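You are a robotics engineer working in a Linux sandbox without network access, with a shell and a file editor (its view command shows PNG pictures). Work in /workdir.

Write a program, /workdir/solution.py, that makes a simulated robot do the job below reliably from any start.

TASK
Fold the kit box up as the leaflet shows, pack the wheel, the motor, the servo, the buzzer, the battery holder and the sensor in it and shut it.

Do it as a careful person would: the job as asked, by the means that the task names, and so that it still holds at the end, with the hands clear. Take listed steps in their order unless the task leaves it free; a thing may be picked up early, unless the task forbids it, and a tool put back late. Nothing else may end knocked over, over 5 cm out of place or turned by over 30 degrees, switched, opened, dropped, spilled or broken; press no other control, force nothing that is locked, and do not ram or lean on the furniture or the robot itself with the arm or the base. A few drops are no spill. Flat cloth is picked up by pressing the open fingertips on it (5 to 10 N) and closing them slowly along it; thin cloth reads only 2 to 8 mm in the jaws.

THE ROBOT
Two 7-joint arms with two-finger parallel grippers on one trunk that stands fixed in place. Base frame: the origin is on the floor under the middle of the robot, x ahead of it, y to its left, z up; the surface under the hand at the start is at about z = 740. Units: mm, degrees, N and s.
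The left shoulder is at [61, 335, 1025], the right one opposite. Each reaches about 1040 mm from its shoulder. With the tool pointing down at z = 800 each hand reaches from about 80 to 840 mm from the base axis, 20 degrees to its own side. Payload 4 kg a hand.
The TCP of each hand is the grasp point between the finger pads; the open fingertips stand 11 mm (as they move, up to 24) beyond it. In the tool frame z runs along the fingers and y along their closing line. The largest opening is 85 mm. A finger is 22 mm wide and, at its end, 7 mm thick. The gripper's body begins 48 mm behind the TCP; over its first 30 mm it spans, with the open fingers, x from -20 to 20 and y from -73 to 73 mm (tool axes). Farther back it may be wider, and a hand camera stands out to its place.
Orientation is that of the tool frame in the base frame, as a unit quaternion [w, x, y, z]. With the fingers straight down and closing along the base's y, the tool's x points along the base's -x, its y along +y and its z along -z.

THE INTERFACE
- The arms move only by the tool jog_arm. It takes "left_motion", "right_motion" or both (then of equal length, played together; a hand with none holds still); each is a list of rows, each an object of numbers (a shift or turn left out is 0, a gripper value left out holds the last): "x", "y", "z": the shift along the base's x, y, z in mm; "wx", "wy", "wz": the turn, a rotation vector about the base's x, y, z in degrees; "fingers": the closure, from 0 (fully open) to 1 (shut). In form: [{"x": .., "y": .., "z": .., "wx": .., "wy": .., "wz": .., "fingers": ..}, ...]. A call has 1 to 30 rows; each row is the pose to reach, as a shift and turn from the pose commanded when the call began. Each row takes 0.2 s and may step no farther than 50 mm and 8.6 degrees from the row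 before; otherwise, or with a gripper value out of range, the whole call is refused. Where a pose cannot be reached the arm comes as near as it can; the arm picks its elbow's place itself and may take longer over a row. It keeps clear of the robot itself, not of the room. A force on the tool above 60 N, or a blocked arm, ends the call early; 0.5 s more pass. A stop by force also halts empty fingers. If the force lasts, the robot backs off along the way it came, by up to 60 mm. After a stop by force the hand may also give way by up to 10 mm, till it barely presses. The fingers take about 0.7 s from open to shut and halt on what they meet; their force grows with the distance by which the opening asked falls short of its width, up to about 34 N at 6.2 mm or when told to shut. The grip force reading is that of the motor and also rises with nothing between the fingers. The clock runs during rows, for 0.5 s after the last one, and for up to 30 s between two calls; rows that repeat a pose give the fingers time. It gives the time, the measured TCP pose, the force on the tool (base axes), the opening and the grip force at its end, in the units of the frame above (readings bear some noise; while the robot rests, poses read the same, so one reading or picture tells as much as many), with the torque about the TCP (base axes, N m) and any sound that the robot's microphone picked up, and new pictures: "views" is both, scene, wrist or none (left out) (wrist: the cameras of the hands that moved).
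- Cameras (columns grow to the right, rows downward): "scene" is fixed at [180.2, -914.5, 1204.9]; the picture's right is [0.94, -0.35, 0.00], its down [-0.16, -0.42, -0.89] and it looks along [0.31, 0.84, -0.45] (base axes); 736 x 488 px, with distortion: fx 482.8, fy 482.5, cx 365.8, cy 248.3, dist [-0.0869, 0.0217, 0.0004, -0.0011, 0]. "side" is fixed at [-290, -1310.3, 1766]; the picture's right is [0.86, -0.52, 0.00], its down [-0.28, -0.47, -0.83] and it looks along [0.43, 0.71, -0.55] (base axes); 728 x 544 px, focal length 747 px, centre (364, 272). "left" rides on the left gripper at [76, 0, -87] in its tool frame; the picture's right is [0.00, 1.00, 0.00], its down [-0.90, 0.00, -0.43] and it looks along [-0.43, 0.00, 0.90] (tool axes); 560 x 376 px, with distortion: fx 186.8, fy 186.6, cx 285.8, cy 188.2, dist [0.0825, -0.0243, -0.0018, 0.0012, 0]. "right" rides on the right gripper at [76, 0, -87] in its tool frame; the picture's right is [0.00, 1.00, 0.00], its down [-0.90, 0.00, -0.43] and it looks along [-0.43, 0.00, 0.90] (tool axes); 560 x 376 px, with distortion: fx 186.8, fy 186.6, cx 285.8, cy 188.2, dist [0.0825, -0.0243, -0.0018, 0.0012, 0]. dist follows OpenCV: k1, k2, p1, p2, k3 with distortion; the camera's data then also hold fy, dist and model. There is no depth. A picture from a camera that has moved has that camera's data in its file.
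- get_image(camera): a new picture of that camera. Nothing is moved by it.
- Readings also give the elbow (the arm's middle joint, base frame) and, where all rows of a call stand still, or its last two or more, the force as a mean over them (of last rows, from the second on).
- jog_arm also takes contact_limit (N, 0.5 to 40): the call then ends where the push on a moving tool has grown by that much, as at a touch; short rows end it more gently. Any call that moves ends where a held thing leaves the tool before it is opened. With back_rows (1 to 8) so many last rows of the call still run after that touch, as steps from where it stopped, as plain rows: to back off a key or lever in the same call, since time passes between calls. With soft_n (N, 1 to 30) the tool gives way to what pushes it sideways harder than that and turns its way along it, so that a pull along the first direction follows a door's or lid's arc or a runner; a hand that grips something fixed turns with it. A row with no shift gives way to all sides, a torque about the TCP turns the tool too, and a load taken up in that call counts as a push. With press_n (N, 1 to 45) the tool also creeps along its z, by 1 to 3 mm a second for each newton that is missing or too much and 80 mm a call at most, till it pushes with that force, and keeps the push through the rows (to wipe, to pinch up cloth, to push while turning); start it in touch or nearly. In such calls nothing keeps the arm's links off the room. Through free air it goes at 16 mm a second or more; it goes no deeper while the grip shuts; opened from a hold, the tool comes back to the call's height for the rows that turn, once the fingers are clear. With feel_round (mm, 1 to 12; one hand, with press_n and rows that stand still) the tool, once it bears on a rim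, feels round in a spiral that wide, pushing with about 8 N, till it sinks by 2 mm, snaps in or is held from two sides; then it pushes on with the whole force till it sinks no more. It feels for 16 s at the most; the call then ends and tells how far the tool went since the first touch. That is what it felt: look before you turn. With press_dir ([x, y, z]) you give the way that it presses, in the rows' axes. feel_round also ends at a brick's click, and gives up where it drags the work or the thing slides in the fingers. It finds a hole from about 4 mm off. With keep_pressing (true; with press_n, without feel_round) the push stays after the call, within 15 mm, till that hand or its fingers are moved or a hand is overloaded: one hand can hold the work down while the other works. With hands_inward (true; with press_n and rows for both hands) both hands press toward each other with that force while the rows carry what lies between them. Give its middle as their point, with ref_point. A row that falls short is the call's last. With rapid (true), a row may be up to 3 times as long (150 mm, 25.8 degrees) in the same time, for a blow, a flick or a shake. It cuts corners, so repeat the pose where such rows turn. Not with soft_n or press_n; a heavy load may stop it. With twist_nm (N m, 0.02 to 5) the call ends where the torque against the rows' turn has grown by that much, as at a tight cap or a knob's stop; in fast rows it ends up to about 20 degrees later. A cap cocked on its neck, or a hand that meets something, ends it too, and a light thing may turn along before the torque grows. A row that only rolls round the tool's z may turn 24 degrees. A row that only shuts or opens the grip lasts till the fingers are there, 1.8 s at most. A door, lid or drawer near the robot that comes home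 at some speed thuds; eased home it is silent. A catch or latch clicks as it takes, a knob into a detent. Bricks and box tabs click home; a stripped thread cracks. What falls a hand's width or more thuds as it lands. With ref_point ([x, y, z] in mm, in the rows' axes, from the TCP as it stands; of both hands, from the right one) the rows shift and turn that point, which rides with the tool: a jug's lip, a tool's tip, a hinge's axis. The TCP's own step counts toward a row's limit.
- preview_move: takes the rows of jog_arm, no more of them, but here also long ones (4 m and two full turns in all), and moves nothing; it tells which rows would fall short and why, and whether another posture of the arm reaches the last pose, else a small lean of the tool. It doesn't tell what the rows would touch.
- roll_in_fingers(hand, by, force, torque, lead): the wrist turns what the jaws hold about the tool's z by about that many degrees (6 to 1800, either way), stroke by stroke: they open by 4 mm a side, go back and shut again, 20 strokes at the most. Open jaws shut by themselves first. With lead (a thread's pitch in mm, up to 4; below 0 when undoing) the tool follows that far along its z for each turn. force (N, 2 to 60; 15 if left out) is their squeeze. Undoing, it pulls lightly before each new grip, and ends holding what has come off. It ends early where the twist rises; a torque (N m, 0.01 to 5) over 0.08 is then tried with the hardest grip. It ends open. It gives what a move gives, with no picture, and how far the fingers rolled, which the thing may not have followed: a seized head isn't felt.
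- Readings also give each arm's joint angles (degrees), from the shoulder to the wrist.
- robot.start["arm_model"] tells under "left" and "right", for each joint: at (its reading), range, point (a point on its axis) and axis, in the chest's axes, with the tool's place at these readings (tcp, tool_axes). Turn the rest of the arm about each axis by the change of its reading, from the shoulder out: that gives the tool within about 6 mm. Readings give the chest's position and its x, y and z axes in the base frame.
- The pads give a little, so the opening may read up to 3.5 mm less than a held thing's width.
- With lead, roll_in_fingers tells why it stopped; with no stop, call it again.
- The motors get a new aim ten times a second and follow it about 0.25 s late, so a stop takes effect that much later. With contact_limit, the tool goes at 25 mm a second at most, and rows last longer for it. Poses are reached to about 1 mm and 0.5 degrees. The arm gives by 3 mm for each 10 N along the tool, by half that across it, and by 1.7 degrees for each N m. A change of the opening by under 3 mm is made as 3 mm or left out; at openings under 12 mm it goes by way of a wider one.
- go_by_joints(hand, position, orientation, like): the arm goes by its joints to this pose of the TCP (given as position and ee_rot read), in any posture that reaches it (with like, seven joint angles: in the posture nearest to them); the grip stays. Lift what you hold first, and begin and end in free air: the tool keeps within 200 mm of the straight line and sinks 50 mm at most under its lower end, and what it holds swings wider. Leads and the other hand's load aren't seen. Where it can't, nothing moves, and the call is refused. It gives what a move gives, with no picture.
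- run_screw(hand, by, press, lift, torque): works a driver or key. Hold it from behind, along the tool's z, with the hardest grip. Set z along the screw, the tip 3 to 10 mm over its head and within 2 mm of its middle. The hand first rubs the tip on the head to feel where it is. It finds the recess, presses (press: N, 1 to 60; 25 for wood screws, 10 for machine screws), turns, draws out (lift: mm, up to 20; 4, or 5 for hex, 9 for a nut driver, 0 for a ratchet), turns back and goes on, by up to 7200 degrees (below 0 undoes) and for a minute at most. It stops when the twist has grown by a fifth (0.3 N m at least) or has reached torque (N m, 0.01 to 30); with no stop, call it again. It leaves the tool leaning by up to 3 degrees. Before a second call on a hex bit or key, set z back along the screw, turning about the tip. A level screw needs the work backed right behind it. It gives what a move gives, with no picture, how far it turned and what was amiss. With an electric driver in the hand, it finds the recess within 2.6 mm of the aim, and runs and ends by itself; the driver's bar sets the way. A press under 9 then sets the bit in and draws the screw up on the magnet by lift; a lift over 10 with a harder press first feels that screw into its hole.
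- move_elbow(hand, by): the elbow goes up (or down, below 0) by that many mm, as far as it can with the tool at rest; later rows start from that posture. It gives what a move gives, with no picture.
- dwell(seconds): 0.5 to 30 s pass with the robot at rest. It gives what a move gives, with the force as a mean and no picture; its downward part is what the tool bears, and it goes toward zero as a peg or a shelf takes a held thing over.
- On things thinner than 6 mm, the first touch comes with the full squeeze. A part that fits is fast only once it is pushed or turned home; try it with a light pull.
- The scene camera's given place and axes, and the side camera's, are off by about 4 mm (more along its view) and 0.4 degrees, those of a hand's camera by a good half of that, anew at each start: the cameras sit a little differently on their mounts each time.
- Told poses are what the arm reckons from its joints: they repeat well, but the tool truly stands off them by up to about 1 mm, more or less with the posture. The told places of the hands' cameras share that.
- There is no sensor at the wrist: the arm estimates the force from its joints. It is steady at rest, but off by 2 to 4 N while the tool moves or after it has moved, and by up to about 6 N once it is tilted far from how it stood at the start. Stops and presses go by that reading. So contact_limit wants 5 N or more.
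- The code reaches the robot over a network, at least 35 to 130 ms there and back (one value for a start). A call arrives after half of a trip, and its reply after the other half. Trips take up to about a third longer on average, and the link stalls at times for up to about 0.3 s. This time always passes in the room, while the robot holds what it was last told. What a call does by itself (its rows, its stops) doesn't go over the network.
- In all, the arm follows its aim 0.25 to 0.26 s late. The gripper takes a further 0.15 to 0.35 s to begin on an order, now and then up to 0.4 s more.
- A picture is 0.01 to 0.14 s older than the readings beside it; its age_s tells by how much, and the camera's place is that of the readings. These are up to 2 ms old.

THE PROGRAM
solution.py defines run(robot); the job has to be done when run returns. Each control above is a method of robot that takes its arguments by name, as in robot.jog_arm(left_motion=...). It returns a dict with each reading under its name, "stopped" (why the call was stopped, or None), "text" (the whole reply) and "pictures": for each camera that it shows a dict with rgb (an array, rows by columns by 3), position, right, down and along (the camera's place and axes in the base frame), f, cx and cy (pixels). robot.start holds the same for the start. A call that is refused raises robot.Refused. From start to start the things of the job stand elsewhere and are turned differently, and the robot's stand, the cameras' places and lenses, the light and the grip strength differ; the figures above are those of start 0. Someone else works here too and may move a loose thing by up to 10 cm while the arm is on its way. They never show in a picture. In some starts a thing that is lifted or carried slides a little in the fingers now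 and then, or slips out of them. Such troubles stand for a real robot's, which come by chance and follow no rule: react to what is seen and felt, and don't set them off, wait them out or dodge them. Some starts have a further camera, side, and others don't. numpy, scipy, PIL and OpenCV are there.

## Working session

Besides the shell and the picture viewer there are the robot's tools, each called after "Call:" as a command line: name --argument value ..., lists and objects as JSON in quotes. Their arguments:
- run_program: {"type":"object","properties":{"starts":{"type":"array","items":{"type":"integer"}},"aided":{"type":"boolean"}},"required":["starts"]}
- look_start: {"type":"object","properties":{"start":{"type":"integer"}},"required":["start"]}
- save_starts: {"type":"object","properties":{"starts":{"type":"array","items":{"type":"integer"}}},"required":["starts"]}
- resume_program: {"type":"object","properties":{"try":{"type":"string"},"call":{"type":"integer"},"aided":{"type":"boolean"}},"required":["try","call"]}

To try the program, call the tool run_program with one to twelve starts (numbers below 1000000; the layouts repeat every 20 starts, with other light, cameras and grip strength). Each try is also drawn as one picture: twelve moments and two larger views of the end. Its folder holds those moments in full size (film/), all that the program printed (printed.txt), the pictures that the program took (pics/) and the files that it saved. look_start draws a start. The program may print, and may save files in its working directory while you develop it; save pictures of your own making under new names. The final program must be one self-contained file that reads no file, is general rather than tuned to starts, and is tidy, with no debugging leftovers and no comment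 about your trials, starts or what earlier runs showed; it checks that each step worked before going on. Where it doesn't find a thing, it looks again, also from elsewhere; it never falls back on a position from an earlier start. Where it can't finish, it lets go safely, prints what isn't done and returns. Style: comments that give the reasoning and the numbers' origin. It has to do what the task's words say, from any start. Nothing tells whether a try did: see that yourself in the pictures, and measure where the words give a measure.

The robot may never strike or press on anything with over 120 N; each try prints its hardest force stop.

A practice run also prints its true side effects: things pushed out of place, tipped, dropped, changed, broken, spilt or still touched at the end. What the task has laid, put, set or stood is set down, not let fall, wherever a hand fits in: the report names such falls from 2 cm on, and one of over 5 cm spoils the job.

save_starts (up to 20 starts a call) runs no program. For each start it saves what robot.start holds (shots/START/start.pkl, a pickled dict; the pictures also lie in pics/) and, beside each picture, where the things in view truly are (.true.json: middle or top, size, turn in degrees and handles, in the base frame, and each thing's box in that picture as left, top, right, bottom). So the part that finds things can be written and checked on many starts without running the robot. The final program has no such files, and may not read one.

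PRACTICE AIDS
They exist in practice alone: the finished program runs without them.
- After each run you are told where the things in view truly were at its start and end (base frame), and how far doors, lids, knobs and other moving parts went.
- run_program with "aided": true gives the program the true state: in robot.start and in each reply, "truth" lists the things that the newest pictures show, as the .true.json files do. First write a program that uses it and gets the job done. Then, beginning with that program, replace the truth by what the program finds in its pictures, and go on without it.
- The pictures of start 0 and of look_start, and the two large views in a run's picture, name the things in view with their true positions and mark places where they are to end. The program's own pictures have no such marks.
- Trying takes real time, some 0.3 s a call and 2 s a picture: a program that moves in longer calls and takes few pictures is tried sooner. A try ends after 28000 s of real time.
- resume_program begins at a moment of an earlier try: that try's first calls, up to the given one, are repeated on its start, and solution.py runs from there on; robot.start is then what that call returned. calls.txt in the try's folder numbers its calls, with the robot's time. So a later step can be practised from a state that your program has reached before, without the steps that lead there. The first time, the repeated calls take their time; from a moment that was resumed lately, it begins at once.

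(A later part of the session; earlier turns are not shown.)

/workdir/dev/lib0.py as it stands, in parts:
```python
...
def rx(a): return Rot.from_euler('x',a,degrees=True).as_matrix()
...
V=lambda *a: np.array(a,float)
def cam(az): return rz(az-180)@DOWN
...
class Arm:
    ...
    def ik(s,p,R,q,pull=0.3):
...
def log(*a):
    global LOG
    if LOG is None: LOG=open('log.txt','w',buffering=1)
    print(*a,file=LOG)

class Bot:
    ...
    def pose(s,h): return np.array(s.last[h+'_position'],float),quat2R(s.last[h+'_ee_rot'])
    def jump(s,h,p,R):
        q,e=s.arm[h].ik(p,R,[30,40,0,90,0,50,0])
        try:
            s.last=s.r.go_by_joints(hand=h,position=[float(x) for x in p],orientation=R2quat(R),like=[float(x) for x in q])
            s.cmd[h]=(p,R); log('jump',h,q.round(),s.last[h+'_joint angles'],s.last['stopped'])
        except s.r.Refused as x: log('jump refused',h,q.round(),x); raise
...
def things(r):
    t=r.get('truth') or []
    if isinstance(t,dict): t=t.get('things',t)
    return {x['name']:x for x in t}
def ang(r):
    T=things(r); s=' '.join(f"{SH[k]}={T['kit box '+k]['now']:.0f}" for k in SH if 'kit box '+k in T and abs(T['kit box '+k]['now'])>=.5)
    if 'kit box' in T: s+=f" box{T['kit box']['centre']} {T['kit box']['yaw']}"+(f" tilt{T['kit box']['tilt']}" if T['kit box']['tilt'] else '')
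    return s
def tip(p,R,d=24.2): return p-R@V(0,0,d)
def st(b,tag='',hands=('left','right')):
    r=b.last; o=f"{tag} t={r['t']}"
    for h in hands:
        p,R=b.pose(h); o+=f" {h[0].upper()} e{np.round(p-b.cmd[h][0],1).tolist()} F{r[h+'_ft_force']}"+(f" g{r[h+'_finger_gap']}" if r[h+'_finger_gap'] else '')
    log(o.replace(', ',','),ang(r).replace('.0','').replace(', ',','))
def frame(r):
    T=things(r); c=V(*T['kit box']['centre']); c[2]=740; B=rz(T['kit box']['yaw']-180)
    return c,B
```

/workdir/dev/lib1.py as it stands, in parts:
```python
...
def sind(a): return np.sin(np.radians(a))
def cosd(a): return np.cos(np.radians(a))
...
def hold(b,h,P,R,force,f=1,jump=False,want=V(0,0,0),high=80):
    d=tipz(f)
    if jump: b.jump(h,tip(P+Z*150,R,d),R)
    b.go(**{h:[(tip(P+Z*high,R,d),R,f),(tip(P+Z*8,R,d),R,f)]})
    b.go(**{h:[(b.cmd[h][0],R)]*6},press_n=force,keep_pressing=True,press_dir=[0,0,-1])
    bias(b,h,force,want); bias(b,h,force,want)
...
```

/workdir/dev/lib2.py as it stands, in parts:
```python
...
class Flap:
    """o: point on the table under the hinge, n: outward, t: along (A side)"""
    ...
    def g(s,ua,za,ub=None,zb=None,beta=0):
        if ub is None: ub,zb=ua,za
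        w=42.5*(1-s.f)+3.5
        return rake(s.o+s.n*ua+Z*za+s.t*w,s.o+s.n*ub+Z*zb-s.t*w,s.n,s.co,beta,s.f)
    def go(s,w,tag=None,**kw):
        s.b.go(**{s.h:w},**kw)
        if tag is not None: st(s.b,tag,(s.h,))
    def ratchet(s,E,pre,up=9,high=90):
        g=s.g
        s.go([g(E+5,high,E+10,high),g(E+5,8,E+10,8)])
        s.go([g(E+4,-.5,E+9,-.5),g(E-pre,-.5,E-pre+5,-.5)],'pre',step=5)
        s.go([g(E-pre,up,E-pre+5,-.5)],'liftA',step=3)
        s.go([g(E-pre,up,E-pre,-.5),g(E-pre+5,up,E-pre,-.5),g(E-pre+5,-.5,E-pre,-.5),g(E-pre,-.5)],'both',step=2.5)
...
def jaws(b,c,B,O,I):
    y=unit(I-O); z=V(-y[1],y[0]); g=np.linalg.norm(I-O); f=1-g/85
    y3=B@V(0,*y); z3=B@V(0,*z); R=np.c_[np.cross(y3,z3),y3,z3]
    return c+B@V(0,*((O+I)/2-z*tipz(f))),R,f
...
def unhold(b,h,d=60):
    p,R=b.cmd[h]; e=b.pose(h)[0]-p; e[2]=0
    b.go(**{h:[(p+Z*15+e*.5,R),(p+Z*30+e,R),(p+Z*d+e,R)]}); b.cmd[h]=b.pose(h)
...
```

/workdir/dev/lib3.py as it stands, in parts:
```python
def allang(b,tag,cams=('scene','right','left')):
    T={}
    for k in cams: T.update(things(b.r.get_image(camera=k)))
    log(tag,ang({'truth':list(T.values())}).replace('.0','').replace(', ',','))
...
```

View /workdir/runs/034_start4/film.png

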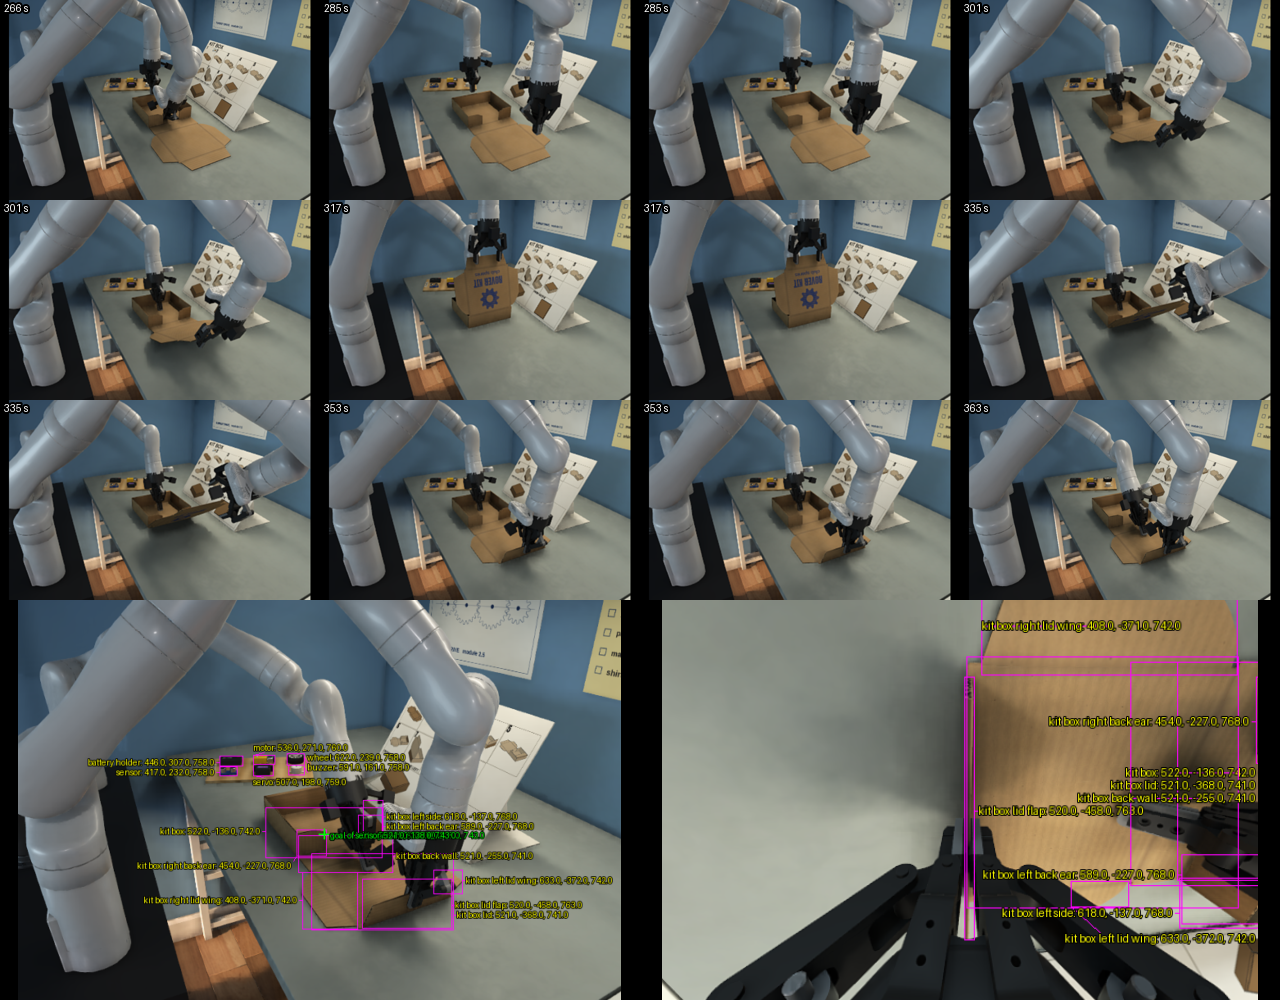

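```bash
cd /workdir && cat > dev/lib4.py <<'EOF'
def margin(b,h,poses):
    A=b.arm[h]; q=np.array([30,40,0,90,0,50,0.]); m=999; q0=None
    for P in poses:
        q1,e=A.ik(P[0],P[1],q)
        if q0 is not None: q1=q+(q1-q+180)%360-180
        q=q0=q1
        m=min(m,(q-A.rng[:,0]).min(),(A.rng[:,1]-q).min(),-999 if e>.01 else 999)
    return m
dd=lambda t: V(0,-cosd(t),sind(t))
mm=lambda t: V(0,sind(t),cosd(t))
X=V(1,0,0)
def lidpose(b):
    T={}
    for k in('scene','right','left'):
        T.update(things(b.r.get_image(camera=k)))
        if 'kit box lid' in T and 'kit box back wall' in T: break
    log('lid',ang({'truth':list(T.values())}))
    return T['kit box back wall']['now'],T['kit box lid']['now']
def hold_top(b,h='left',force=30,tilt=35):
    c,B=frame(b.last); R=B@rx(-tilt)@cam(90)
    P=c+B@V(0,87,56)-R@V(11,0,0)
    hold(b,h,P,R,force,f=0,jump=True,high=60)
def back_up(b,h='right',top=58):
    c,B=frame(b.last); F=Flap(b,h,c,-B[:,1],B[:,0],False)
    F.ratchet(360,5,12)
    def G(t,be,m,p):
        e=V(92+267.5*cosd(t),1.5+267.5*sind(t)); q=e+m*V(-sind(be),-cosd(be))+p*V(-cosd(be),sind(be))
        return F.g(q[0],q[1],beta=be)
    def K(g,u,be):
        q=V(0,-92,54.5)+u*dd(90+g)-1.5*mm(90+g); return F.g(-q[1],q[2],beta=be)
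    for t,be,m,p in((3,5,10,4),(6,15,11,3),(10,25,13,2),(20,25,15,1),(35,25,18,0),(50,20,20,0),(65,15,22,0),(80,10,22,0)):
        F.go([G(t,be,m,p)],('b',t) if t in(6,20,80) else None,step=12)
    W=[(0,190,10),(15,185,20),(30,165,28),(45,140,28),(top,125,25)]
    for w in W: F.go([K(*w)],('k',w[0]),step=15)
    F.go([b.cmd[h]]*20,'bw')
    F.go([K(*w) for w in W[-2::-1]]+[G(t,10,22,0) for t in(80,70,60)]+[G(60,10,-40,-30)],'rel',step=35)
def wing(b,s,be,ga,peak=125,h='right',tilt=15):
    c,B=frame(b.last); la=be+ga; o=V(s*92,-92,1.5)+53*dd(be)
    def G(a,f,k,out=0):
        rad=s*cosd(a)*X+sind(a)*mm(la); z=-(cosd(tilt)*dd(la)+sind(tilt)*rad); x=k*(cosd(tilt)*rad-sind(tilt)*dd(la))
        return c+B@(o+28*rad+133*dd(la)-z*(24.2+out)),B@np.c_[x,np.cross(z,x),z],f
    M={k:margin(b,h,[G(a,1,k) for a in(0,40,80,peak)]) for k in(1,-1)}; k=max(M,key=M.get); log('wing',s,M)
    b.jump(h,*G(0,0,k,90)[:2])
    b.go(**{h:[G(0,0,k,90),G(0,0,k)]}); b.go(**{h:[G(0,1,k)]}); st(b,'grip',(h,))
    for a in(45,90,peak): b.go(**{h:[G(a,1,k)]},step=15); st(b,a,(h,))
    b.go(**{h:[b.cmd[h]]*20}); st(b,'dwell',(h,))
    rest=.65*(peak-12)
    b.go(**{h:[G(rest,1,k)]}); b.go(**{h:[G(rest,.7,k)]}); b.go(**{h:[G(rest,.7,k,100)]}); st(b,'free',(h,))
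EOF
cat > dev/e19.py <<'EOF'
@main
def run(b):
    c,B=frame(b.last); W=lambda x,y,z: c+B@V(x,y,z)
    p,R=b.pose('right'); b.cmd['right']=(p-Z*10,R)
    unhold(b,'right',110)
    b.go(right=[(tip(W(0,-200,130),R),R)])
    R=B@cam(90); b.jump('right',tip(W(0,-360,110),R),R)
    hold_top(b)
    back_up(b)
    be,ga=lidpose(b)
    wing(b,1,be,ga)
    be,ga=lidpose(b)
    wing(b,-1,be,ga)
    lidpose(b)
EOF
./mk dev/lib0.py dev/lib1.py dev/lib2.py dev/lib3.py dev/lib4.py dev/e19.py
```

```text
(no output)
```

Call:
resume_program --try "runs/032_start4" --call 117 --aided true

```text
start 4: the program crashed; ended at 329 s after 30 calls; force stops 0; side effects: kit box roll is still touched; picture: runs/035_start4/film.png
truly, at the start (base frame, mm): kit box middle [517.0, -138.0, 741.0], turned 178.0 degrees; wheel middle [622.0, 239.0, 758.0], turned -112.0 degrees; kit box inside top [517.0, -140.0, 743.0], turned 178.0 degrees; motor middle [536.0, 271.0, 760.0], turned -20.0 degrees; servo middle [507.0, 198.0, 759.0], turned -25.0 degrees; buzzer middle [591.0, 161.0, 758.0], turned -27.0 degrees; battery holder middle [446.0, 307.0, 758.0], turned -24.0 degrees; sensor middle [417.0, 232.0, 758.0], turned -19.0 degrees; goods board middle [513.0, 237.0, 744.0], turned -112.0 degrees; kit box right side middle [394.0, -134.0, 741.0], turned to 0.0 degrees (shut 90.0, open 0.0); kit box right front ear middle [398.0, -17.0, 741.0], turned to -0.0 degrees (shut 90.0, open 0.0); kit box front wall middle [521.0, -20.0, 741.0], turned to -0.0 degrees (shut 90.0, open 0.0); kit box wall top middle [522.0, 10.0, 741.0], turned to -0.0 degrees (shut 90.0, open 0.0); kit box inner wall middle [523.0, 40.0, 741.0], turned to -0.0 degrees (shut 90.0,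 open 0.0); kit box right back ear middle [391.0, -252.0, 741.0], turned to 0.0 degrees (shut 90.0, open 0.0); kit box back wall middle [514.0, -256.0, 741.0], turned to -0.0 degrees (shut 90.0, open 0.0)
truly, at the end (base frame, mm): kit box middle [522.0, -132.0, 741.0], turned 180.0 degrees; wheel middle [622.0, 239.0, 758.0], turned -112.0 degrees; kit box inside top [522.0, -134.0, 743.0], turned 180.0 degrees; motor middle [536.0, 271.0, 760.0], turned -20.0 degrees; servo middle [507.0, 198.0, 759.0], turned -25.0 degrees; buzzer middle [591.0, 161.0, 758.0], turned -27.0 degrees; battery holder middle [446.0, 307.0, 758.0], turned -24.0 degrees; sensor middle [417.0, 232.0, 758.0], turned -19.0 degrees; kit box wall top middle [522.0, -45.0, 794.0], turned to 94.0 degrees (shut 90.0, open 0.0); kit box inner wall middle [522.0, -48.0, 768.0], turned to 85.2 degrees (shut 90.0, open 0.0); kit box front wall middle [522.0, -41.0, 768.0], turned to 90.5 degrees (shut 90.0, open 0.0); kit box lid flap middle [521.0, -322.0, 964.0], turned to -1.1 degrees (shut 90.0, open 0.0); kit box right side middle [425.0, -132.0, 768.0], turned to 89.7 degrees (shut 90.0, open 0.0); kit box left side middle [618.0, -133.0, 768.0], turned to 89.7 degrees (shut 90.0, open 0.0); kit box right back ear middle [454.0, -222.0, 768.0], turned to 86.5 degrees (shut 90.0, open 0.0); kit box left back ear middle [589.0, -223.0, 768.0], turned to 86.5 degrees (shut 90.0, open 0.0)
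truly, parts that move: kit box right side turns from 90 (shut) to 0 (open) degrees: 0 at the start, 0 to 89.7 on the way, 89.7 at the end; kit box right front ear turns from 90 (shut) to 0 (open) degrees: -0 at the start, -0 to 90.1 on the way, 90 at the end; kit box front wall turns from 90 (shut) to 0 (open) degrees: -0 at the start, -0 to 90.5 on the way, 90.5 at the end; kit box wall top turns from 90 (shut) to 0 (open) degrees: -0 at the start, -0 to 94 on the way, 94 at the end; kit box inner wall turns from 90 (shut) to 0 (open) degrees: -0 at the start, -0 to 90 on the way, 85.2 at the end; kit box right back ear turns from 90 (shut) to 0 (open) degrees: 0 at the start, 0 to 86.5 on the way, 86.5 at the end; kit box back wall turns from 90 (shut) to 0 (open) degrees: -0 at the start, -0 to 0.3 on the way, 0 at the end; kit box left back ear turns from 90 (shut) to 0 (open) degrees: 86.1 at the start, 86.1 to 86.5 on the way, 86.5 at the end
Traceback (most recent call last):
  File "solution.py", line 197, in run
    try: f(b)
         ~^^^
  File "solution.py", line 455, in run
    be,ga=lidpose(b)
          ~~~~~~~^^^
  File "solution.py", line 415, in lidpose
    return T['kit box back wall']['now'],T['kit box lid']['now']
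           ~^^^^^^^^^^^^^^^^^^^^^
KeyError: 'kit box back wall'
```

```bash
cd /workdir && ./lg 170
```

```text
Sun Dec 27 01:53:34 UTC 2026
runs/035_start4
jump right [-19.  35.  -0.  92.   0.  53. 109.] [-20.2, 34.7, -1.3, 91.9, 0.9, 53.5, 108.6] None
jump left [ 23.  34.   0.  87. -42.  52. -89.] [24.3, 33.5, 1.2, 87.4, -42.9, 52.1, -88.2] None
hold t=294.3 L e[3.2,-3.6,-8.6] F[-2.1,0.8,29.5] g85.7 LS=89 RS=89 LF=90 RF=90 FW=90 WT=92 IW=88 box[521,-133,741] 180
hold t=295.5 L e[4.1,-3.9,-8.6] F[-0.6,-0.3,30.6] g85.7 LS=90 RS=90 LF=90 RF=90 FW=90 WT=92 IW=88 box[521,-133,741] 180
pre t=298.2 R e[-0.3,-6.6,1.0] F[-0.5,-8.3,-1.4] g85.1 LS=90 RS=90 LF=90 RF=90 FW=90 WT=92 IW=87 box[521,-133,741] 180
liftA t=299.5 R e[0.2,-6.3,0.7] F[-0.7,-7.5,-1.6] g85.1 LS=90 RS=90 LF=90 RF=90 FW=90 WT=93 IW=87 box[521,-133,741] 180
both t=301.7 R e[-1.4,-6.1,0.7] F[-1.8,-8.3,0.4] g85.1 LS=90 RS=90 LF=90 RF=90 FW=90 WT=93 IW=86 box[521,-133,741] 180
('b',6) t=303.4 R e[-0.8,-3.9,0.9] F[-0.5,-2.0,-0.5] g85.1 LS=90 RS=90 LF=90 RF=90 FW=90 WT=93 IW=86 box[521,-132,741] 180
('b',20) t=305.8 R e[-0.8,-0.4,0.3] F[-1.1,1.4,-0.6] g85.1 RS=90 LF=90 RF=90 FW=90 WT=94 IW=86 LID=11 FL=2 box[521,-132,741] 180
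('b',80) t=313.7 R e[-0.3,-0.2,0.3] F[-1.3,1.1,-1.7] g85.1 RS=90 LF=90 RF=90 FW=90 WT=94 IW=85 LID=18 FL=3 box[522,-132,742] 180
('k',0) t=314.9 R e[0.2,-0.7,-0.4] F[0.4,-0.8,-1.0] g85.1 RS=90 LF=90 RF=90 FW=90 WT=94 IW=85 LID=17 FL=2 box[522,-132,741] 180
('k',15) t=316.3 R e[0.2,-0.8,0.1] F[-1.2,0.5,-0.8] g85.1 RS=90 LF=90 RF=90 FW=90 WT=94 IW=85 LID=16 FL=2 box[522,-132,742] 180
('k',30) t=317.6 R e[0.2,0.0,-0.5] F[-1.6,0.4,-0.1] g85.1 LF=90 RF=90 FW=90 WT=94 IW=85 LID=29 FL=1 box[522,-132,742] 180
('k',45) t=319.0 R e[0.3,-0.1,-0.1] F[-0.7,-0.4,2.6] g85.1 LF=90 RF=90 FW=90 WT=94 IW=85 LID=44 FL=1 box[522,-132,741] 180
('k',58) t=320.2 R e[0.3,-0.9,0.0] F[1.1,0.7,0.1] g85.1 LF=90 RF=90 FW=90 WT=94 IW=85 LID=57 FL=-2 box[522,-132,741] 180
bw t=324.9 R e[0.3,-0.7,0.3] F[0.6,0.4,-0.4] g85.1 LF=90 RF=90 FW=90 WT=94 IW=85 LID=57 FL=-1 box[522,-132,741] 180
rel t=328.6 R e[-0.7,-0.4,-0.1] F[-0.5,1.6,-2.7] g85.1 LS=90 RS=90 LF=90 RF=90 FW=90 WT=94 IW=85 FL=-1 box[522,-132,741] 180
lid LS=90 RS=90 LF=90 RF=90 LB=86 RB=86 FW=90 WT=94 IW=85 FL=-1 box[522.0, -132.0, 741.0] 180.0
```

```bash
cd /workdir && tail -4 runs/035_start4/calls.txt && cat >> dev/lib4.py <<'EOF'
def lidpose(b):
    T=things(b.last)
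    for k in('scene','right','left'):
        if 'kit box lid flap' in T and 'kit box' in T: break
        T.update(things(b.r.get_image(camera=k)))
    r={'truth':list(T.values())}; c,B=frame(r); F=T['kit box lid flap']
    q=(V(*F['centre'])-c)@B-V(0,-92,1.5); q=V(-q[1],q[2]); e=V(173+21*cosd(F['now']),21*sind(F['now'])); L=np.linalg.norm(e); D=np.linalg.norm(q)
    g=np.degrees(np.arccos(np.clip((D*D-53**2-L*L)/(2*53*L),-1,1)))
    be=np.degrees(np.arctan2(q[1],q[0])-np.arctan2(L*sind(g),53+L*cosd(g))); ga=g-np.degrees(np.arctan2(e[1],e[0]))
    log('lid',round(be,1),round(ga,1),ang(r))
    return be,ga
EOF
cat > dev/e20.py <<'EOF'
@main
def run(b):
    p,R=b.cmd['right']; b.go(right=[(p+Z*60,R)])
    be,ga=lidpose(b)
    wing(b,1,be,ga)
    be,ga=lidpose(b)
    wing(b,-1,be,ga)
    lidpose(b)
EOF
./mk dev/lib0.py dev/lib1.py dev/lib2.py dev/lib3.py dev/lib4.py dev/e20.py
```

```text
144 328.6 s jog_arm
145 328.6 s get_image
146 328.7 s get_image
147 328.8 s get_image
```

Call:
resume_program --try "runs/035_start4" --call 144 --aided true

```text
start 4: the program crashed; ended at 330 s after 2 calls; force stops 0; side effects: kit box roll is still touched; picture: runs/036_start4/film.png
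truly, at the start (base frame, mm): kit box middle [517.0, -138.0, 741.0], turned 178.0 degrees; wheel middle [622.0, 239.0, 758.0], turned -112.0 degrees; kit box inside top [517.0, -140.0, 743.0], turned 178.0 degrees; motor middle [536.0, 271.0, 760.0], turned -20.0 degrees; servo middle [507.0, 198.0, 759.0], turned -25.0 degrees; buzzer middle [591.0, 161.0, 758.0], turned -27.0 degrees; battery holder middle [446.0, 307.0, 758.0], turned -24.0 degrees; sensor middle [417.0, 232.0, 758.0], turned -19.0 degrees; goods board middle [513.0, 237.0, 744.0], turned -112.0 degrees; kit box right side middle [394.0, -134.0, 741.0], turned to 0.0 degrees (shut 90.0, open 0.0); kit box right front ear middle [398.0, -17.0, 741.0], turned to -0.0 degrees (shut 90.0, open 0.0); kit box front wall middle [521.0, -20.0, 741.0], turned to -0.0 degrees (shut 90.0, open 0.0); kit box wall top middle [522.0, 10.0, 741.0], turned to -0.0 degrees (shut 90.0, open 0.0); kit box inner wall middle [523.0, 40.0, 741.0], turned to -0.0 degrees (shut 90.0, open 0.0); kit box right back ear middle [391.0, -252.0, 741.0], turned to 0.0 degrees (shut 90.0, open 0.0); kit box back wall middle [514.0, -256.0, 741.0], turned to -0.0 degrees (shut 90.0, open 0.0)
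truly, at the end (base frame, mm): kit box middle [522.0, -132.0, 741.0], turned 180.0 degrees; wheel middle [622.0, 239.0, 758.0], turned -112.0 degrees; kit box inside top [522.0, -134.0, 743.0], turned 180.0 degrees; motor middle [536.0, 271.0, 760.0], turned -20.0 degrees; servo middle [507.0, 198.0, 759.0], turned -25.0 degrees; buzzer middle [591.0, 161.0, 758.0], turned -27.0 degrees; battery holder middle [446.0, 307.0, 758.0], turned -24.0 degrees; sensor middle [417.0, 232.0, 758.0], turned -19.0 degrees; kit box wall top middle [522.0, -45.0, 794.0], turned to 94.0 degrees (shut 90.0, open 0.0); kit box inner wall middle [522.0, -48.0, 768.0], turned to 85.2 degrees (shut 90.0, open 0.0); kit box front wall middle [522.0, -41.0, 768.0], turned to 90.5 degrees (shut 90.0, open 0.0); kit box left front ear middle [589.0, -44.0, 768.0], turned to 90.0 degrees (shut 90.0, open 0.0); kit box right side middle [425.0, -132.0, 768.0], turned to 89.7 degrees (shut 90.0, open 0.0); kit box left side middle [618.0, -133.0, 768.0], turned to 89.7 degrees (shut 90.0, open 0.0); kit box lid flap middle [521.0, -322.0, 964.0], turned to -1.1 degrees (shut 90.0, open 0.0); kit box right back ear middle [454.0, -222.0, 768.0], turned to 86.5 degrees (shut 90.0, open 0.0)
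truly, parts that move: kit box right side turns from 90 (shut) to 0 (open) degrees: 0 at the start, 0 to 89.7 on the way, 89.7 at the end; kit box right front ear turns from 90 (shut) to 0 (open) degrees: -0 at the start, -0 to 90.1 on the way, 90 at the end; kit box front wall turns from 90 (shut) to 0 (open) degrees: -0 at the start, -0 to 90.5 on the way, 90.5 at the end; kit box wall top turns from 90 (shut) to 0 (open) degrees: -0 at the start, -0 to 94 on the way, 94 at the end; kit box inner wall turns from 90 (shut) to 0 (open) degrees: -0 at the start, -0 to 90 on the way, 85.2 at the end; kit box right back ear turns from 90 (shut) to 0 (open) degrees: 0 at the start, 0 to 86.5 on the way, 86.5 at the end; kit box back wall turns from 90 (shut) to 0 (open) degrees: -0 at the start, -0 to 0.3 on the way, 0 at the end; kit box left back ear turns from 90 (shut) to 0 (open) degrees: 86.1 at the start, 86.1 to 86.1 on the way, 86.1 at the end
Traceback (most recent call last):
  File "solution.py", line 197, in run
    try: f(b)
         ~^^^
  File "solution.py", line 461, in run
    wing(b,1,be,ga)
    ~~~~^^^^^^^^^^^
  File "solution.py", line 440, in wing
    b.jump(h,*G(0,0,k,90)[:2])
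    ~~~~~~^^^^^^^^^^^^^^^^^^^^
  File "solution.py", line 60, in jump
    s.last=s.r.go_by_joints(hand=h,position=[float(x) for x in p],orientation=R2quat(R),like=[float(x) for x in q])
           ~~~~~~~~~~~~~~~~^^^^^^^^^^^^^^^^^^^^^^^^^^^^^^^^^^^^^^^^^^^^^^^^^^^^^^^^^^^^^^^^^^^^^^^^^^^^^^^^^^^^^^^^
Refused: it found no way there; nothing moved
```

```bash
cd /workdir && ./lg 170
```

```text
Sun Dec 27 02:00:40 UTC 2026
runs/036_start4
lid 46.7 24.9 LS=90 RS=90 LF=90 RF=90 FW=90 WT=94 IW=85 FL=-1 box[522.0, -132.0, 741.0] 180.0
wing 1 {1: np.float64(15.407760980386414), -1: np.float64(3.0137077197616975)}
jump refused right [ -9.  69.   5.  -2. -24. 129.   1.] it found no way there; nothing moved
```

```bash
cd /workdir && cat >> dev/lib4.py <<'EOF'
def wing(b,s,be,ga,peak=125,h='right'):
    c,B=frame(b.last); la=be+ga; o=V(s*92,-92,1.5)+53*dd(be)
    def G(a,f,k,out=0):
        k,tilt=k
        rad=s*cosd(a)*X+sind(a)*mm(la); z=-(cosd(tilt)*dd(la)+sind(tilt)*rad); x=k*(cosd(tilt)*rad-sind(tilt)*dd(la))
        return c+B@(o+29*rad+131*dd(la)-z*24.2+out*dd(la)),B@np.c_[x,np.cross(z,x),z],f
    M={(k,t):round(margin(b,h,[G(0,0,(k,t),70)]+[G(a,1,(k,t)) for a in(0,40,80,peak)]+[G(75,0,(k,t),100)])) for k in(1,-1) for t in (15,8,0)}
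    k=max(M,key=lambda k:min(M[k],20)+k[1]*.01); log('wing',s,M,k)
    b.jump(h,*G(0,0,k,70)[:2])
    b.go(**{h:[G(0,0,k,70),G(0,0,k)]}); b.go(**{h:[G(0,1,k)]}); st(b,'grip',(h,))
    for a in(45,90,peak): b.go(**{h:[G(a,1,k)]},step=15); st(b,a,(h,))
    b.go(**{h:[b.cmd[h]]*20}); st(b,'dwell',(h,))
    rest=.65*(peak-12)
    b.go(**{h:[G(rest,1,k)]}); b.go(**{h:[G(rest,.7,k)]}); b.go(**{h:[G(rest,.7,k,100)]}); st(b,'free',(h,))
EOF
./mk dev/lib0.py dev/lib1.py dev/lib2.py dev/lib3.py dev/lib4.py dev/e20.py
```

```text
(no output)
```

Call:
resume_program --try "runs/035_start4" --call 144 --aided true

```text
start 4: the program ran to its end; ended at 376 s after 21 calls; force stops 0; side effects: kit box roll is still touched; picture: runs/037_start4/film.png
truly, at the start (base frame, mm): kit box middle [517.0, -138.0, 741.0], turned 178.0 degrees; wheel middle [622.0, 239.0, 758.0], turned -112.0 degrees; kit box inside top [517.0, -140.0, 743.0], turned 178.0 degrees; motor middle [536.0, 271.0, 760.0], turned -20.0 degrees; servo middle [507.0, 198.0, 759.0], turned -25.0 degrees; buzzer middle [591.0, 161.0, 758.0], turned -27.0 degrees; battery holder middle [446.0, 307.0, 758.0], turned -24.0 degrees; sensor middle [417.0, 232.0, 758.0], turned -19.0 degrees; goods board middle [513.0, 237.0, 744.0], turned -112.0 degrees; kit box right side middle [394.0, -134.0, 741.0], turned to 0.0 degrees (shut 90.0, open 0.0); kit box right front ear middle [398.0, -17.0, 741.0], turned to -0.0 degrees (shut 90.0, open 0.0); kit box front wall middle [521.0, -20.0, 741.0], turned to -0.0 degrees (shut 90.0, open 0.0); kit box wall top middle [522.0, 10.0, 741.0], turned to -0.0 degrees (shut 90.0, open 0.0); kit box inner wall middle [523.0, 40.0, 741.0],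 turned to -0.0 degrees (shut 90.0, open 0.0); kit box right back ear middle [391.0, -252.0, 741.0], turned to 0.0 degrees (shut 90.0, open 0.0); kit box back wall middle [514.0, -256.0, 741.0], turned to -0.0 degrees (shut 90.0, open 0.0)
truly, at the end (base frame, mm): kit box middle [522.0, -133.0, 741.0], turned 180.0 degrees; wheel middle [622.0, 239.0, 758.0], turned -112.0 degrees; kit box inside top [522.0, -134.0, 743.0], turned 180.0 degrees; motor middle [536.0, 271.0, 760.0], turned -20.0 degrees; servo middle [507.0, 198.0, 759.0], turned -25.0 degrees; buzzer middle [591.0, 161.0, 758.0], turned -27.0 degrees; battery holder middle [446.0, 307.0, 758.0], turned -24.0 degrees; sensor middle [417.0, 232.0, 758.0], turned -19.0 degrees; kit box wall top middle [522.0, -45.0, 794.0], turned to 94.1 degrees (shut 90.0, open 0.0); kit box inner wall middle [522.0, -48.0, 768.0], turned to 85.1 degrees (shut 90.0, open 0.0); kit box front wall middle [522.0, -41.0, 768.0], turned to 90.4 degrees (shut 90.0, open 0.0); kit box lid flap middle [522.0, -329.0, 961.0], turned to -9.1 degrees (shut 90.0, open 0.0); kit box right side middle [426.0, -133.0, 768.0], turned to 89.8 degrees (shut 90.0, open 0.0); kit box left side middle [619.0, -133.0, 768.0], turned to 89.8 degrees (shut 90.0, open 0.0); kit box right lid wing middle [423.0, -273.0, 870.0], turned to 71.1 degrees (shut 90.0, open 0.0); kit box right back ear middle [455.0, -223.0, 768.0], turned to 86.4 degrees (shut 90.0, open 0.0)
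truly, parts that move: kit box right side turns from 90 (shut) to 0 (open) degrees: 0 at the start, 0 to 89.8 on the way, 89.8 at the end; kit box right front ear turns from 90 (shut) to 0 (open) degrees: -0 at the start, -0 to -0 on the way, -0 at the end; kit box front wall turns from 90 (shut) to 0 (open) degrees: -0 at the start, -0 to 90.5 on the way, 90.4 at the end; kit box wall top turns from 90 (shut) to 0 (open) degrees: -0 at the start, -0 to 94.1 on the way, 94.1 at the end; kit box inner wall turns from 90 (shut) to 0 (open) degrees: -0 at the start, -0 to 85.1 on the way, 85.1 at the end; kit box right back ear turns from 90 (shut) to 0 (open) degrees: 0 at the start, 0 to 86.6 on the way, 86.4 at the end; kit box back wall turns from 90 (shut) to 0 (open) degrees: -0 at the start, -0 to 43.9 on the way, 43.9 at the end; kit box lid flap turns from 90 (shut) to 0 (open) degrees: -1.1 at the start, -21.7 to -1.1 on the way, -9.1 at the end
```

```bash
cd /workdir && ./lg 190
```

```text
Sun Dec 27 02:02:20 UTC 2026
runs/037_start4
lid 46.7 24.9 LS=90 RS=90 LB=86 RB=86 FW=90 WT=94 BW=44 LID=28 FL=-1 box[522.0, -132.0, 741.0] 180.0
wing 1 {(1, 15): 2, (1, 8): 18, (1, 0): 30, (-1, 15): 1, (-1, 8): 4, (-1, 0): 7} (1, 0)
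jump right [-10.  42.   0.  57. -18.  84.  12.] [-10.0, 42.0, -0.3, 57.3, -18.1, 84.1, 12.3] None
grip t=338.4 R e[0.0,-1.0,0.2] F[0.8,0.2,-2.3] g2.9 LS=90 RS=90 LB=86 RB=86 FW=90 WT=94 LID=28 FL=-1 box[522,-132,741] 180
45 t=340.4 R e[-0.4,-0.8,-0.1] F[-0.3,-1.0,-1.0] g3.2 LS=90 RS=90 LB=86 RB=86 FW=90 WT=94 LID=28 LW=44 FL=-1 box[521,-133,741] 180
90 t=342.4 R e[-0.7,-0.2,0.0] F[-1.5,1.4,-0.1] g3.2 LS=90 RS=90 LB=86 RB=86 FW=90 WT=94 LID=29 LW=89 FL=-1 box[522,-133,741] 180
125 t=343.9 R e[0.4,-1.7,0.2] F[1.1,-1.4,0.7] g3.2 LS=90 RS=90 LB=86 RB=86 FW=90 WT=94 LID=26 LW=123 FL=-22 box[522,-133,741] -180
dwell t=348.5 R e[0.6,-1.2,0.5] F[1.9,-1.9,1.1] g3.2 LS=90 RS=90 LB=87 RB=87 FW=90 WT=94 LID=26 LW=123 FL=-22 box[522,-133,741] -180
free t=353.2 R e[0.1,-0.4,1.0] F[-2.2,2.0,-2.7] g25.9 LS=90 RS=90 LB=86 RB=86 FW=90 WT=94 LID=26 LW=70 FL=-9 box[522,-133,741] -180
lid 46.0 24.4 LS=90 RS=90 LB=86 RB=86 FW=90 WT=94 LID=26 LW=70 FL=-9 box[522.0, -133.0, 741.0] -180.0
wing -1 {(1, 15): -125, (1, 8): -117, (1, 0): -107, (-1, 15): 15, (-1, 8): 22, (-1, 0): 29} (-1, 8)
jump right [-21.   6.   0. 115. -24.  60.  32.] [-23.2, 6.3, -2.7, 115.0, -24.1, 60.1, 31.3] None
grip t=360.9 R e[-0.3,-1.0,0.2] F[0.5,0.2,1.2] g3.2 LS=90 RS=90 LB=86 RB=86 FW=90 WT=94 LID=28 FL=-9 box[522,-133,741] 180
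45 t=362.9 R e[-0.4,-0.8,0.0] F[-2.4,0.2,0.3] g3.2 LS=90 RS=90 LB=86 RB=86 FW=90 WT=94 LID=28 RW=44 FL=-9 box[522,-133,741] 180
90 t=364.9 R e[-0.3,-1.2,0.0] F[-2.5,-0.6,0.2] g3.2 LS=90 RS=90 LB=86 RB=86 FW=90 WT=94 LID=27 RW=90 FL=-9 box[522,-133,741] 180
125 t=366.6 R e[-0.1,-0.7,-0.0] F[-4.1,-0.2,0.4] g3.2 LS=90 RS=90 RB=86 FW=90 WT=94 LID=27 LW=70 RW=124 FL=-15 box[522,-133,741] 180
dwell t=371.2 R e[0.0,-0.6,-0.0] F[-4.1,0.0,0.0] g3.2 LS=90 RS=90 RB=86 FW=90 WT=94 LID=28 LW=70 RW=124 FL=-15 box[522,-133,741] 180
free t=375.9 R e[-0.2,-0.1,-0.0] F[-1.3,1.5,-1.8] g25.9 LS=90 RS=90 LB=86 RB=86 FW=90 WT=94 LID=28 RW=71 FL=-9 box[522,-133,741] 180
lid 45.1 25.8 LS=90 RS=90 LB=86 RB=86 FW=90 WT=94 LID=28 RW=71 FL=-9 box[522.0, -133.0, 741.0] 180.0
```

```bash
cd /workdir && tail -2 runs/037_start4/calls.txt && cat >> dev/lib4.py <<'EOF'
def flap_fold(b,be,ga,h='right'):
    c,B=frame(b.last); R_=(h,)
    def G(be,ga,a,f,out=0):
        la=be+ga
        return c+B@(V(0,-92,1.5)+53*dd(be)+173*dd(la)+(42+out)*dd(la+a)),B@rx(90-la-a)@cam(180),f
    b.jump(h,*G(be,ga,0,0,45)[:2])
    b.go(right=[G(be,ga,0,0,45),G(be,ga,0,0,-5)]); b.go(right=[G(be,ga,0,1)]); st(b,'grip',R_)
    for w in((35,28,25),(20,25,60),(8,20,92),(2,15,118)):
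        b.go(right=[G(*w,1)],astep=5,step=20); st(b,w,R_)
    b.go(right=[b.cmd[h]]*20); st(b,'dwell',R_)
    b.go(right=[G(15,22,85,1),G(42,24,68,1)],astep=5,step=20); st(b,'back',R_)
    b.go(right=[b.cmd[h]]*10)
    b.go(right=[G(25,24,68,1)]); b.go(right=[G(25,24,68,.5)]); b.go(right=[G(25,24,68,.5,50)]); st(b,'free',R_)
def flap_pinch(b,be,ga,peak=163,h='right'):
    c,B=frame(b.last); R_=(h,); la=be+ga
    H=V(0,-92,1.5)+53*dd(be)+173*dd(la)
    def J(a,gap=0,u=22,r=33):
        O=H-u*dd(la)-(1.5+gap)*mm(la); I=H+r*dd(la+a)-(1.5+gap)*mm(la+a)
        return jaws(b,c,B,I[1:],O[1:])
    def K(w): return (w[0],w[1],w[2])
    return J
EOF
cat > dev/e21.py <<'EOF'
@main
def run(b):
    flap_fold(b,44,28)
    lidpose(b)
EOF
./mk dev/lib0.py dev/lib1.py dev/lib2.py dev/lib3.py dev/lib4.py dev/e21.py
```

```text
164 374.6 s jog_arm
165 375.9 s jog_arm
```

Call:
resume_program --try "runs/037_start4" --call 165 --aided true

```text
start 4: the program ran to its end; ended at 404 s after 13 calls; force stops 0; side effects: kit box roll is still touched; picture: runs/038_start4/film.png
truly, at the start (base frame, mm): kit box middle [517.0, -138.0, 741.0], turned 178.0 degrees; wheel middle [622.0, 239.0, 758.0], turned -112.0 degrees; kit box inside top [517.0, -140.0, 743.0], turned 178.0 degrees; motor middle [536.0, 271.0, 760.0], turned -20.0 degrees; servo middle [507.0, 198.0, 759.0], turned -25.0 degrees; buzzer middle [591.0, 161.0, 758.0], turned -27.0 degrees; battery holder middle [446.0, 307.0, 758.0], turned -24.0 degrees; sensor middle [417.0, 232.0, 758.0], turned -19.0 degrees; goods board middle [513.0, 237.0, 744.0], turned -112.0 degrees; kit box right side middle [394.0, -134.0, 741.0], turned to 0.0 degrees (shut 90.0, open 0.0); kit box right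 front ear middle [398.0, -17.0, 741.0], turned to -0.0 degrees (shut 90.0, open 0.0); kit box front wall middle [521.0, -20.0, 741.0], turned to -0.0 degrees (shut 90.0, open 0.0); kit box wall top middle [522.0, 10.0, 741.0], turned to -0.0 degrees (shut 90.0, open 0.0); kit box inner wall middle [523.0, 40.0, 741.0], turned to -0.0 degrees (shut 90.0, open 0.0); kit box right back ear middle [391.0, -252.0, 741.0], turned to 0.0 degrees (shut 90.0, open 0.0); kit box back wall middle [514.0, -256.0, 741.0], turned to -0.0 degrees (shut 90.0, open 0.0)
truly, at the end (base frame, mm): kit box middle [522.0, -133.0, 741.0], turned 180.0 degrees; wheel middle [622.0, 239.0, 758.0], turned -112.0 degrees; kit box inside top [522.0, -135.0, 743.0], turned 180.0 degrees; motor middle [536.0, 271.0, 760.0], turned -20.0 degrees; servo middle [507.0, 198.0, 759.0], turned -25.0 degrees; buzzer middle [591.0, 161.0, 758.0], turned -27.0 degrees; battery holder middle [446.0, 307.0, 758.0], turned -24.0 degrees; sensor middle [417.0, 232.0, 758.0], turned -19.0 degrees; kit box wall top middle [522.0, -45.0, 794.0], turned to 94.4 degrees (shut 90.0, open 0.0); kit box inner wall middle [522.0, -49.0, 768.0], turned to 84.8 degrees (shut 90.0, open 0.0); kit box front wall middle [522.0, -41.0, 768.0], turned to 90.0 degrees (shut 90.0, open 0.0); kit box lid flap middle [522.0, -413.0, 873.0], turned to 66.8 degrees (shut 90.0, open 0.0); kit box right side middle [426.0, -133.0, 768.0], turned to 89.8 degrees (shut 90.0, open 0.0); kit box left side middle [619.0, -133.0, 768.0], turned to 89.8 degrees (shut 90.0, open 0.0); kit box lid middle [522.0, -347.0, 801.0], turned to 25.2 degrees (shut 90.0, open 0.0); kit box right lid wing middle [423.0, -339.0, 819.0], turned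 to 71.0 degrees (shut 90.0, open 0.0)
truly, parts that move: kit box right side turns from 90 (shut) to 0 (open) degrees: 0 at the start, 0 to 89.8 on the way, 89.8 at the end; kit box right front ear turns from 90 (shut) to 0 (open) degrees: -0 at the start, -0 to -0 on the way, -0 at the end; kit box front wall turns from 90 (shut) to 0 (open) degrees: -0 at the start, -0 to 90.5 on the way, 90 at the end; kit box wall top turns from 90 (shut) to 0 (open) degrees: -0 at the start, -0 to 94.4 on the way, 94.4 at the end; kit box inner wall turns from 90 (shut) to 0 (open) degrees: -0 at the start, -0 to 84.8 on the way, 84.8 at the end; kit box right back ear turns from 90 (shut) to 0 (open) degrees: 0 at the start, 0 to 86.6 on the way, 86 at the end; kit box back wall turns from 90 (shut) to 0 (open) degrees: -0 at the start, -0 to 43.9 on the way, 0.3 at the end; kit box lid flap turns from 90 (shut) to 0 (open) degrees: -1.1 at the start, -21.7 to 116.9 on the way, 66.8 at the end
```

```bash
cd /workdir && ./lg 190; tail -2 runs/038_start4/calls.txt
```

```text
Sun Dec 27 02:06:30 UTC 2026
runs/038_start4
jump right [ -13.   24.   -0.   82.  -18.   79. -162.] [-12.1, 24.5, 2.2, 82.0, -18.9, 78.9, -161.1] None
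grip t=385.3 R e[0.1,-0.2,0.2] F[-1.3,0.7,-0.4] g2.9 LS=90 RS=90 RB=86 FW=90 WT=94 LID=28 LW=70 RW=71 box[522,-133,741] 180
(35,28,25) t=386.7 R e[0.0,0.3,-0.2] F[1.4,2.7,-0.5] g3.2 LS=90 RS=90 RB=86 FW=90 WT=94 LID=31 LW=70 RW=71 FL=23 box[522,-133,741] 180
(20,25,60) t=388.1 R e[-0.2,0.8,-0.1] F[-1.9,2.6,-0.1] g3.2 LS=90 RS=90 RB=86 FW=90 WT=94 LID=28 LW=70 RW=71 FL=58 box[522,-133,741] 180
(8,20,92) t=389.4 R e[-0.1,0.9,-0.3] F[-2.8,4.4,-1.3] g3.2 LS=90 RS=90 RB=86 FW=90 WT=94 LID=22 LW=70 RW=71 FL=91 box[522,-133,741] 180
(2,15,118) t=390.8 R e[0.0,1.1,0.2] F[-2.6,3.2,-0.7] g3.2 LS=90 RS=90 FW=90 WT=94 LID=17 LW=70 RW=71 FL=117 box[522,-133,741] 180
dwell t=395.4 R e[0.4,1.0,-0.1] F[-2.0,3.3,-0.6] g3.2 LS=90 RS=90 FW=90 WT=94 LID=17 LW=70 RW=71 FL=117 box[522,-133,741] 180
back t=398.0 R e[-0.4,0.4,0.1] F[-1.6,1.4,-2.9] g3.2 LS=90 RS=90 RB=86 FW=90 WT=94 LID=33 LW=70 RW=71 FL=66 box[522,-133,743] 180 tilt1
free t=404.1 R e[0.2,-0.1,0.6] F[-1.9,1.5,-1.4] g42.8 LS=90 RS=90 RB=86 FW=90 WT=94 LID=25 LW=70 RW=71 FL=67 box[522,-133,741] 180
lid 10.9 24.7 LS=90 RS=90 RB=86 FW=90 WT=94 LID=25 LW=70 RW=71 FL=67 box[522.0, -133.0, 741.0] 180.0
177 403.1 s jog_arm
178 404.1 s jog_arm
```

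```bash
cd /workdir && cat >> dev/lib4.py <<'EOF'
def lid_over(b,h='right',top=55):
    c,B=frame(b.last); F=Flap(b,h,c,-B[:,1],B[:,0],False)
    def G(t,be,m,p):
        e=V(92+223*cosd(t),1.5+223*sind(t)); q=e+m*V(-sind(be),-cosd(be))+p*V(-cosd(be),sind(be))
        return F.g(q[0],q[1],beta=be)
    b.jump(h,*G(40,20,-30,-50)[:2])
    F.go([G(40,20,-30,-50),G(25,25,10,-20),G(25,25,18,0)])
    for t,be,m,p in((35,25,18,0),(50,20,20,0),(65,15,22,0),(80,10,22,0),(95,10,22,0)):
        F.go([G(t,be,m,p)],('b',t) if t in(50,95) else None,step=15)
    for w in [(20,150,20),(32,140,28),(45,130,28),(top,125,25)]: F.go([lidK(F,*w)],('k',w[0]),step=15)
    return F
def lidK(F,g,u,be):
    q=V(0,-92,54.5)+u*dd(90+g)-1.5*mm(90+g); return F.g(-q[1],q[2],beta=be)
EOF
cat > dev/e22.py <<'EOF'
@main
def run(b):
    p,R=b.pose('left'); b.cmd['left']=(p-Z*9,R)
    F=lid_over(b)
    c,B=frame(b.last)
    unhold(b,'left',30); p,R=b.cmd['left']; b.go(left=[(p+B@V(0,70,60),R)]); st(b,'unheld')
    for g in(62,68,73):
        F.go([lidK(F,g,125,15)],g,step=10)
    allang(b,'at73',('scene',))
    F.go([lidK(F,40,125,25)],'rel',step=10)
    b.last=b.r.dwell(seconds=3); st(b,'end'); allang(b,'end',('scene','left'))
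EOF
./mk dev/lib0.py dev/lib1.py dev/lib2.py dev/lib3.py dev/lib4.py dev/e22.py
```

```text
(no output)
```

Call:
resume_program --try "runs/038_start4" --call 178 --aided true

```text
start 4: the program ran to its end; ended at 444 s after 21 calls; force stops 0; side effects: none; picture: runs/039_start4/film.png
truly, at the start (base frame, mm): kit box middle [517.0, -138.0, 741.0], turned 178.0 degrees; wheel middle [622.0, 239.0, 758.0], turned -112.0 degrees; kit box inside top [517.0, -140.0, 743.0], turned 178.0 degrees; motor middle [536.0, 271.0, 760.0], turned -20.0 degrees; servo middle [507.0, 198.0, 759.0], turned -25.0 degrees; buzzer middle [591.0, 161.0, 758.0], turned -27.0 degrees; battery holder middle [446.0, 307.0, 758.0], turned -24.0 degrees; sensor middle [417.0, 232.0, 758.0], turned -19.0 degrees; goods board middle [513.0, 237.0, 744.0], turned -112.0 degrees; kit box right side middle [394.0, -134.0, 741.0], turned to 0.0 degrees (shut 90.0, open 0.0); kit box right front ear middle [398.0, -17.0, 741.0], turned to -0.0 degrees (shut 90.0, open 0.0); kit box front wall middle [521.0, -20.0, 741.0], turned to -0.0 degrees (shut 90.0, open 0.0); kit box wall top middle [522.0, 10.0, 741.0], turned to -0.0 degrees (shut 90.0, open 0.0); kit box inner wall middle [523.0, 40.0, 741.0], turned to -0.0 degrees (shut 90.0, open 0.0); kit box right back ear middle [391.0, -252.0, 741.0], turned to 0.0 degrees (shut 90.0, open 0.0); kit box back wall middle [514.0, -256.0, 741.0], turned to -0.0 degrees (shut 90.0, open 0.0)
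truly, at the end (base frame, mm): kit box middle [519.0, -130.0, 741.0], turned -180.0 degrees; wheel middle [622.0, 239.0, 758.0], turned -112.0 degrees; kit box inside top [519.0, -131.0, 743.0], turned -180.0 degrees; motor middle [536.0, 271.0, 760.0], turned -20.0 degrees; servo middle [507.0, 198.0, 759.0], turned -25.0 degrees; buzzer middle [591.0, 161.0, 758.0], turned -27.0 degrees; battery holder middle [446.0, 307.0, 758.0], turned -24.0 degrees; sensor middle [417.0, 232.0, 758.0], turned -19.0 degrees; kit box wall top middle [519.0, -41.0, 794.0], turned to 94.5 degrees (shut 90.0, open 0.0); kit box front wall middle [519.0, -38.0, 768.0], turned to 89.5 degrees (shut 90.0, open 0.0); kit box inner wall middle [519.0, -45.0, 768.0], turned to 84.7 degrees (shut 90.0, open 0.0); kit box left back ear middle [587.0, -220.0, 768.0], turned to 86.4 degrees (shut 90.0, open 0.0); kit box right back ear middle [452.0, -220.0, 768.0], turned to 85.9 degrees (shut 90.0, open 0.0); kit box left side middle [616.0, -129.0, 768.0], turned to 89.8 degrees (shut 90.0, open 0.0); kit box right side middle [422.0, -130.0, 768.0], turned to 89.8 degrees (shut 90.0, open 0.0); kit box back wall middle [519.0, -248.0, 742.0], turned to 1.4 degrees (shut 90.0, open 0.0)
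truly, parts that move: kit box right side turns from 90 (shut) to 0 (open) degrees: 0 at the start, 0 to 89.8 on the way, 89.8 at the end; kit box right front ear turns from 90 (shut) to 0 (open) degrees: -0 at the start, -0 to -0 on the way, -0 at the end; kit box front wall turns from 90 (shut) to 0 (open) degrees: -0 at the start, -0 to 90.4 on the way, 89.5 at the end; kit box wall top turns from 90 (shut) to 0 (open) degrees: -0 at the start, -0 to 94.5 on the way, 94.5 at the end; kit box inner wall turns from 90 (shut) to 0 (open) degrees: -0 at the start, -0 to 85.1 on the way, 84.7 at the end; kit box right back ear turns from 90 (shut) to 0 (open) degrees: 0 at the start, 0 to 86.4 on the way, 85.9 at the end; kit box back wall turns from 90 (shut) to 0 (open) degrees: -0 at the start, -0 to 1.4 on the way, 1.4 at the end; kit box lid flap turns from 90 (shut) to 0 (open) degrees: -9.1 at the start, -9.1 to 116.9 on the way, 66.6 at the end
```

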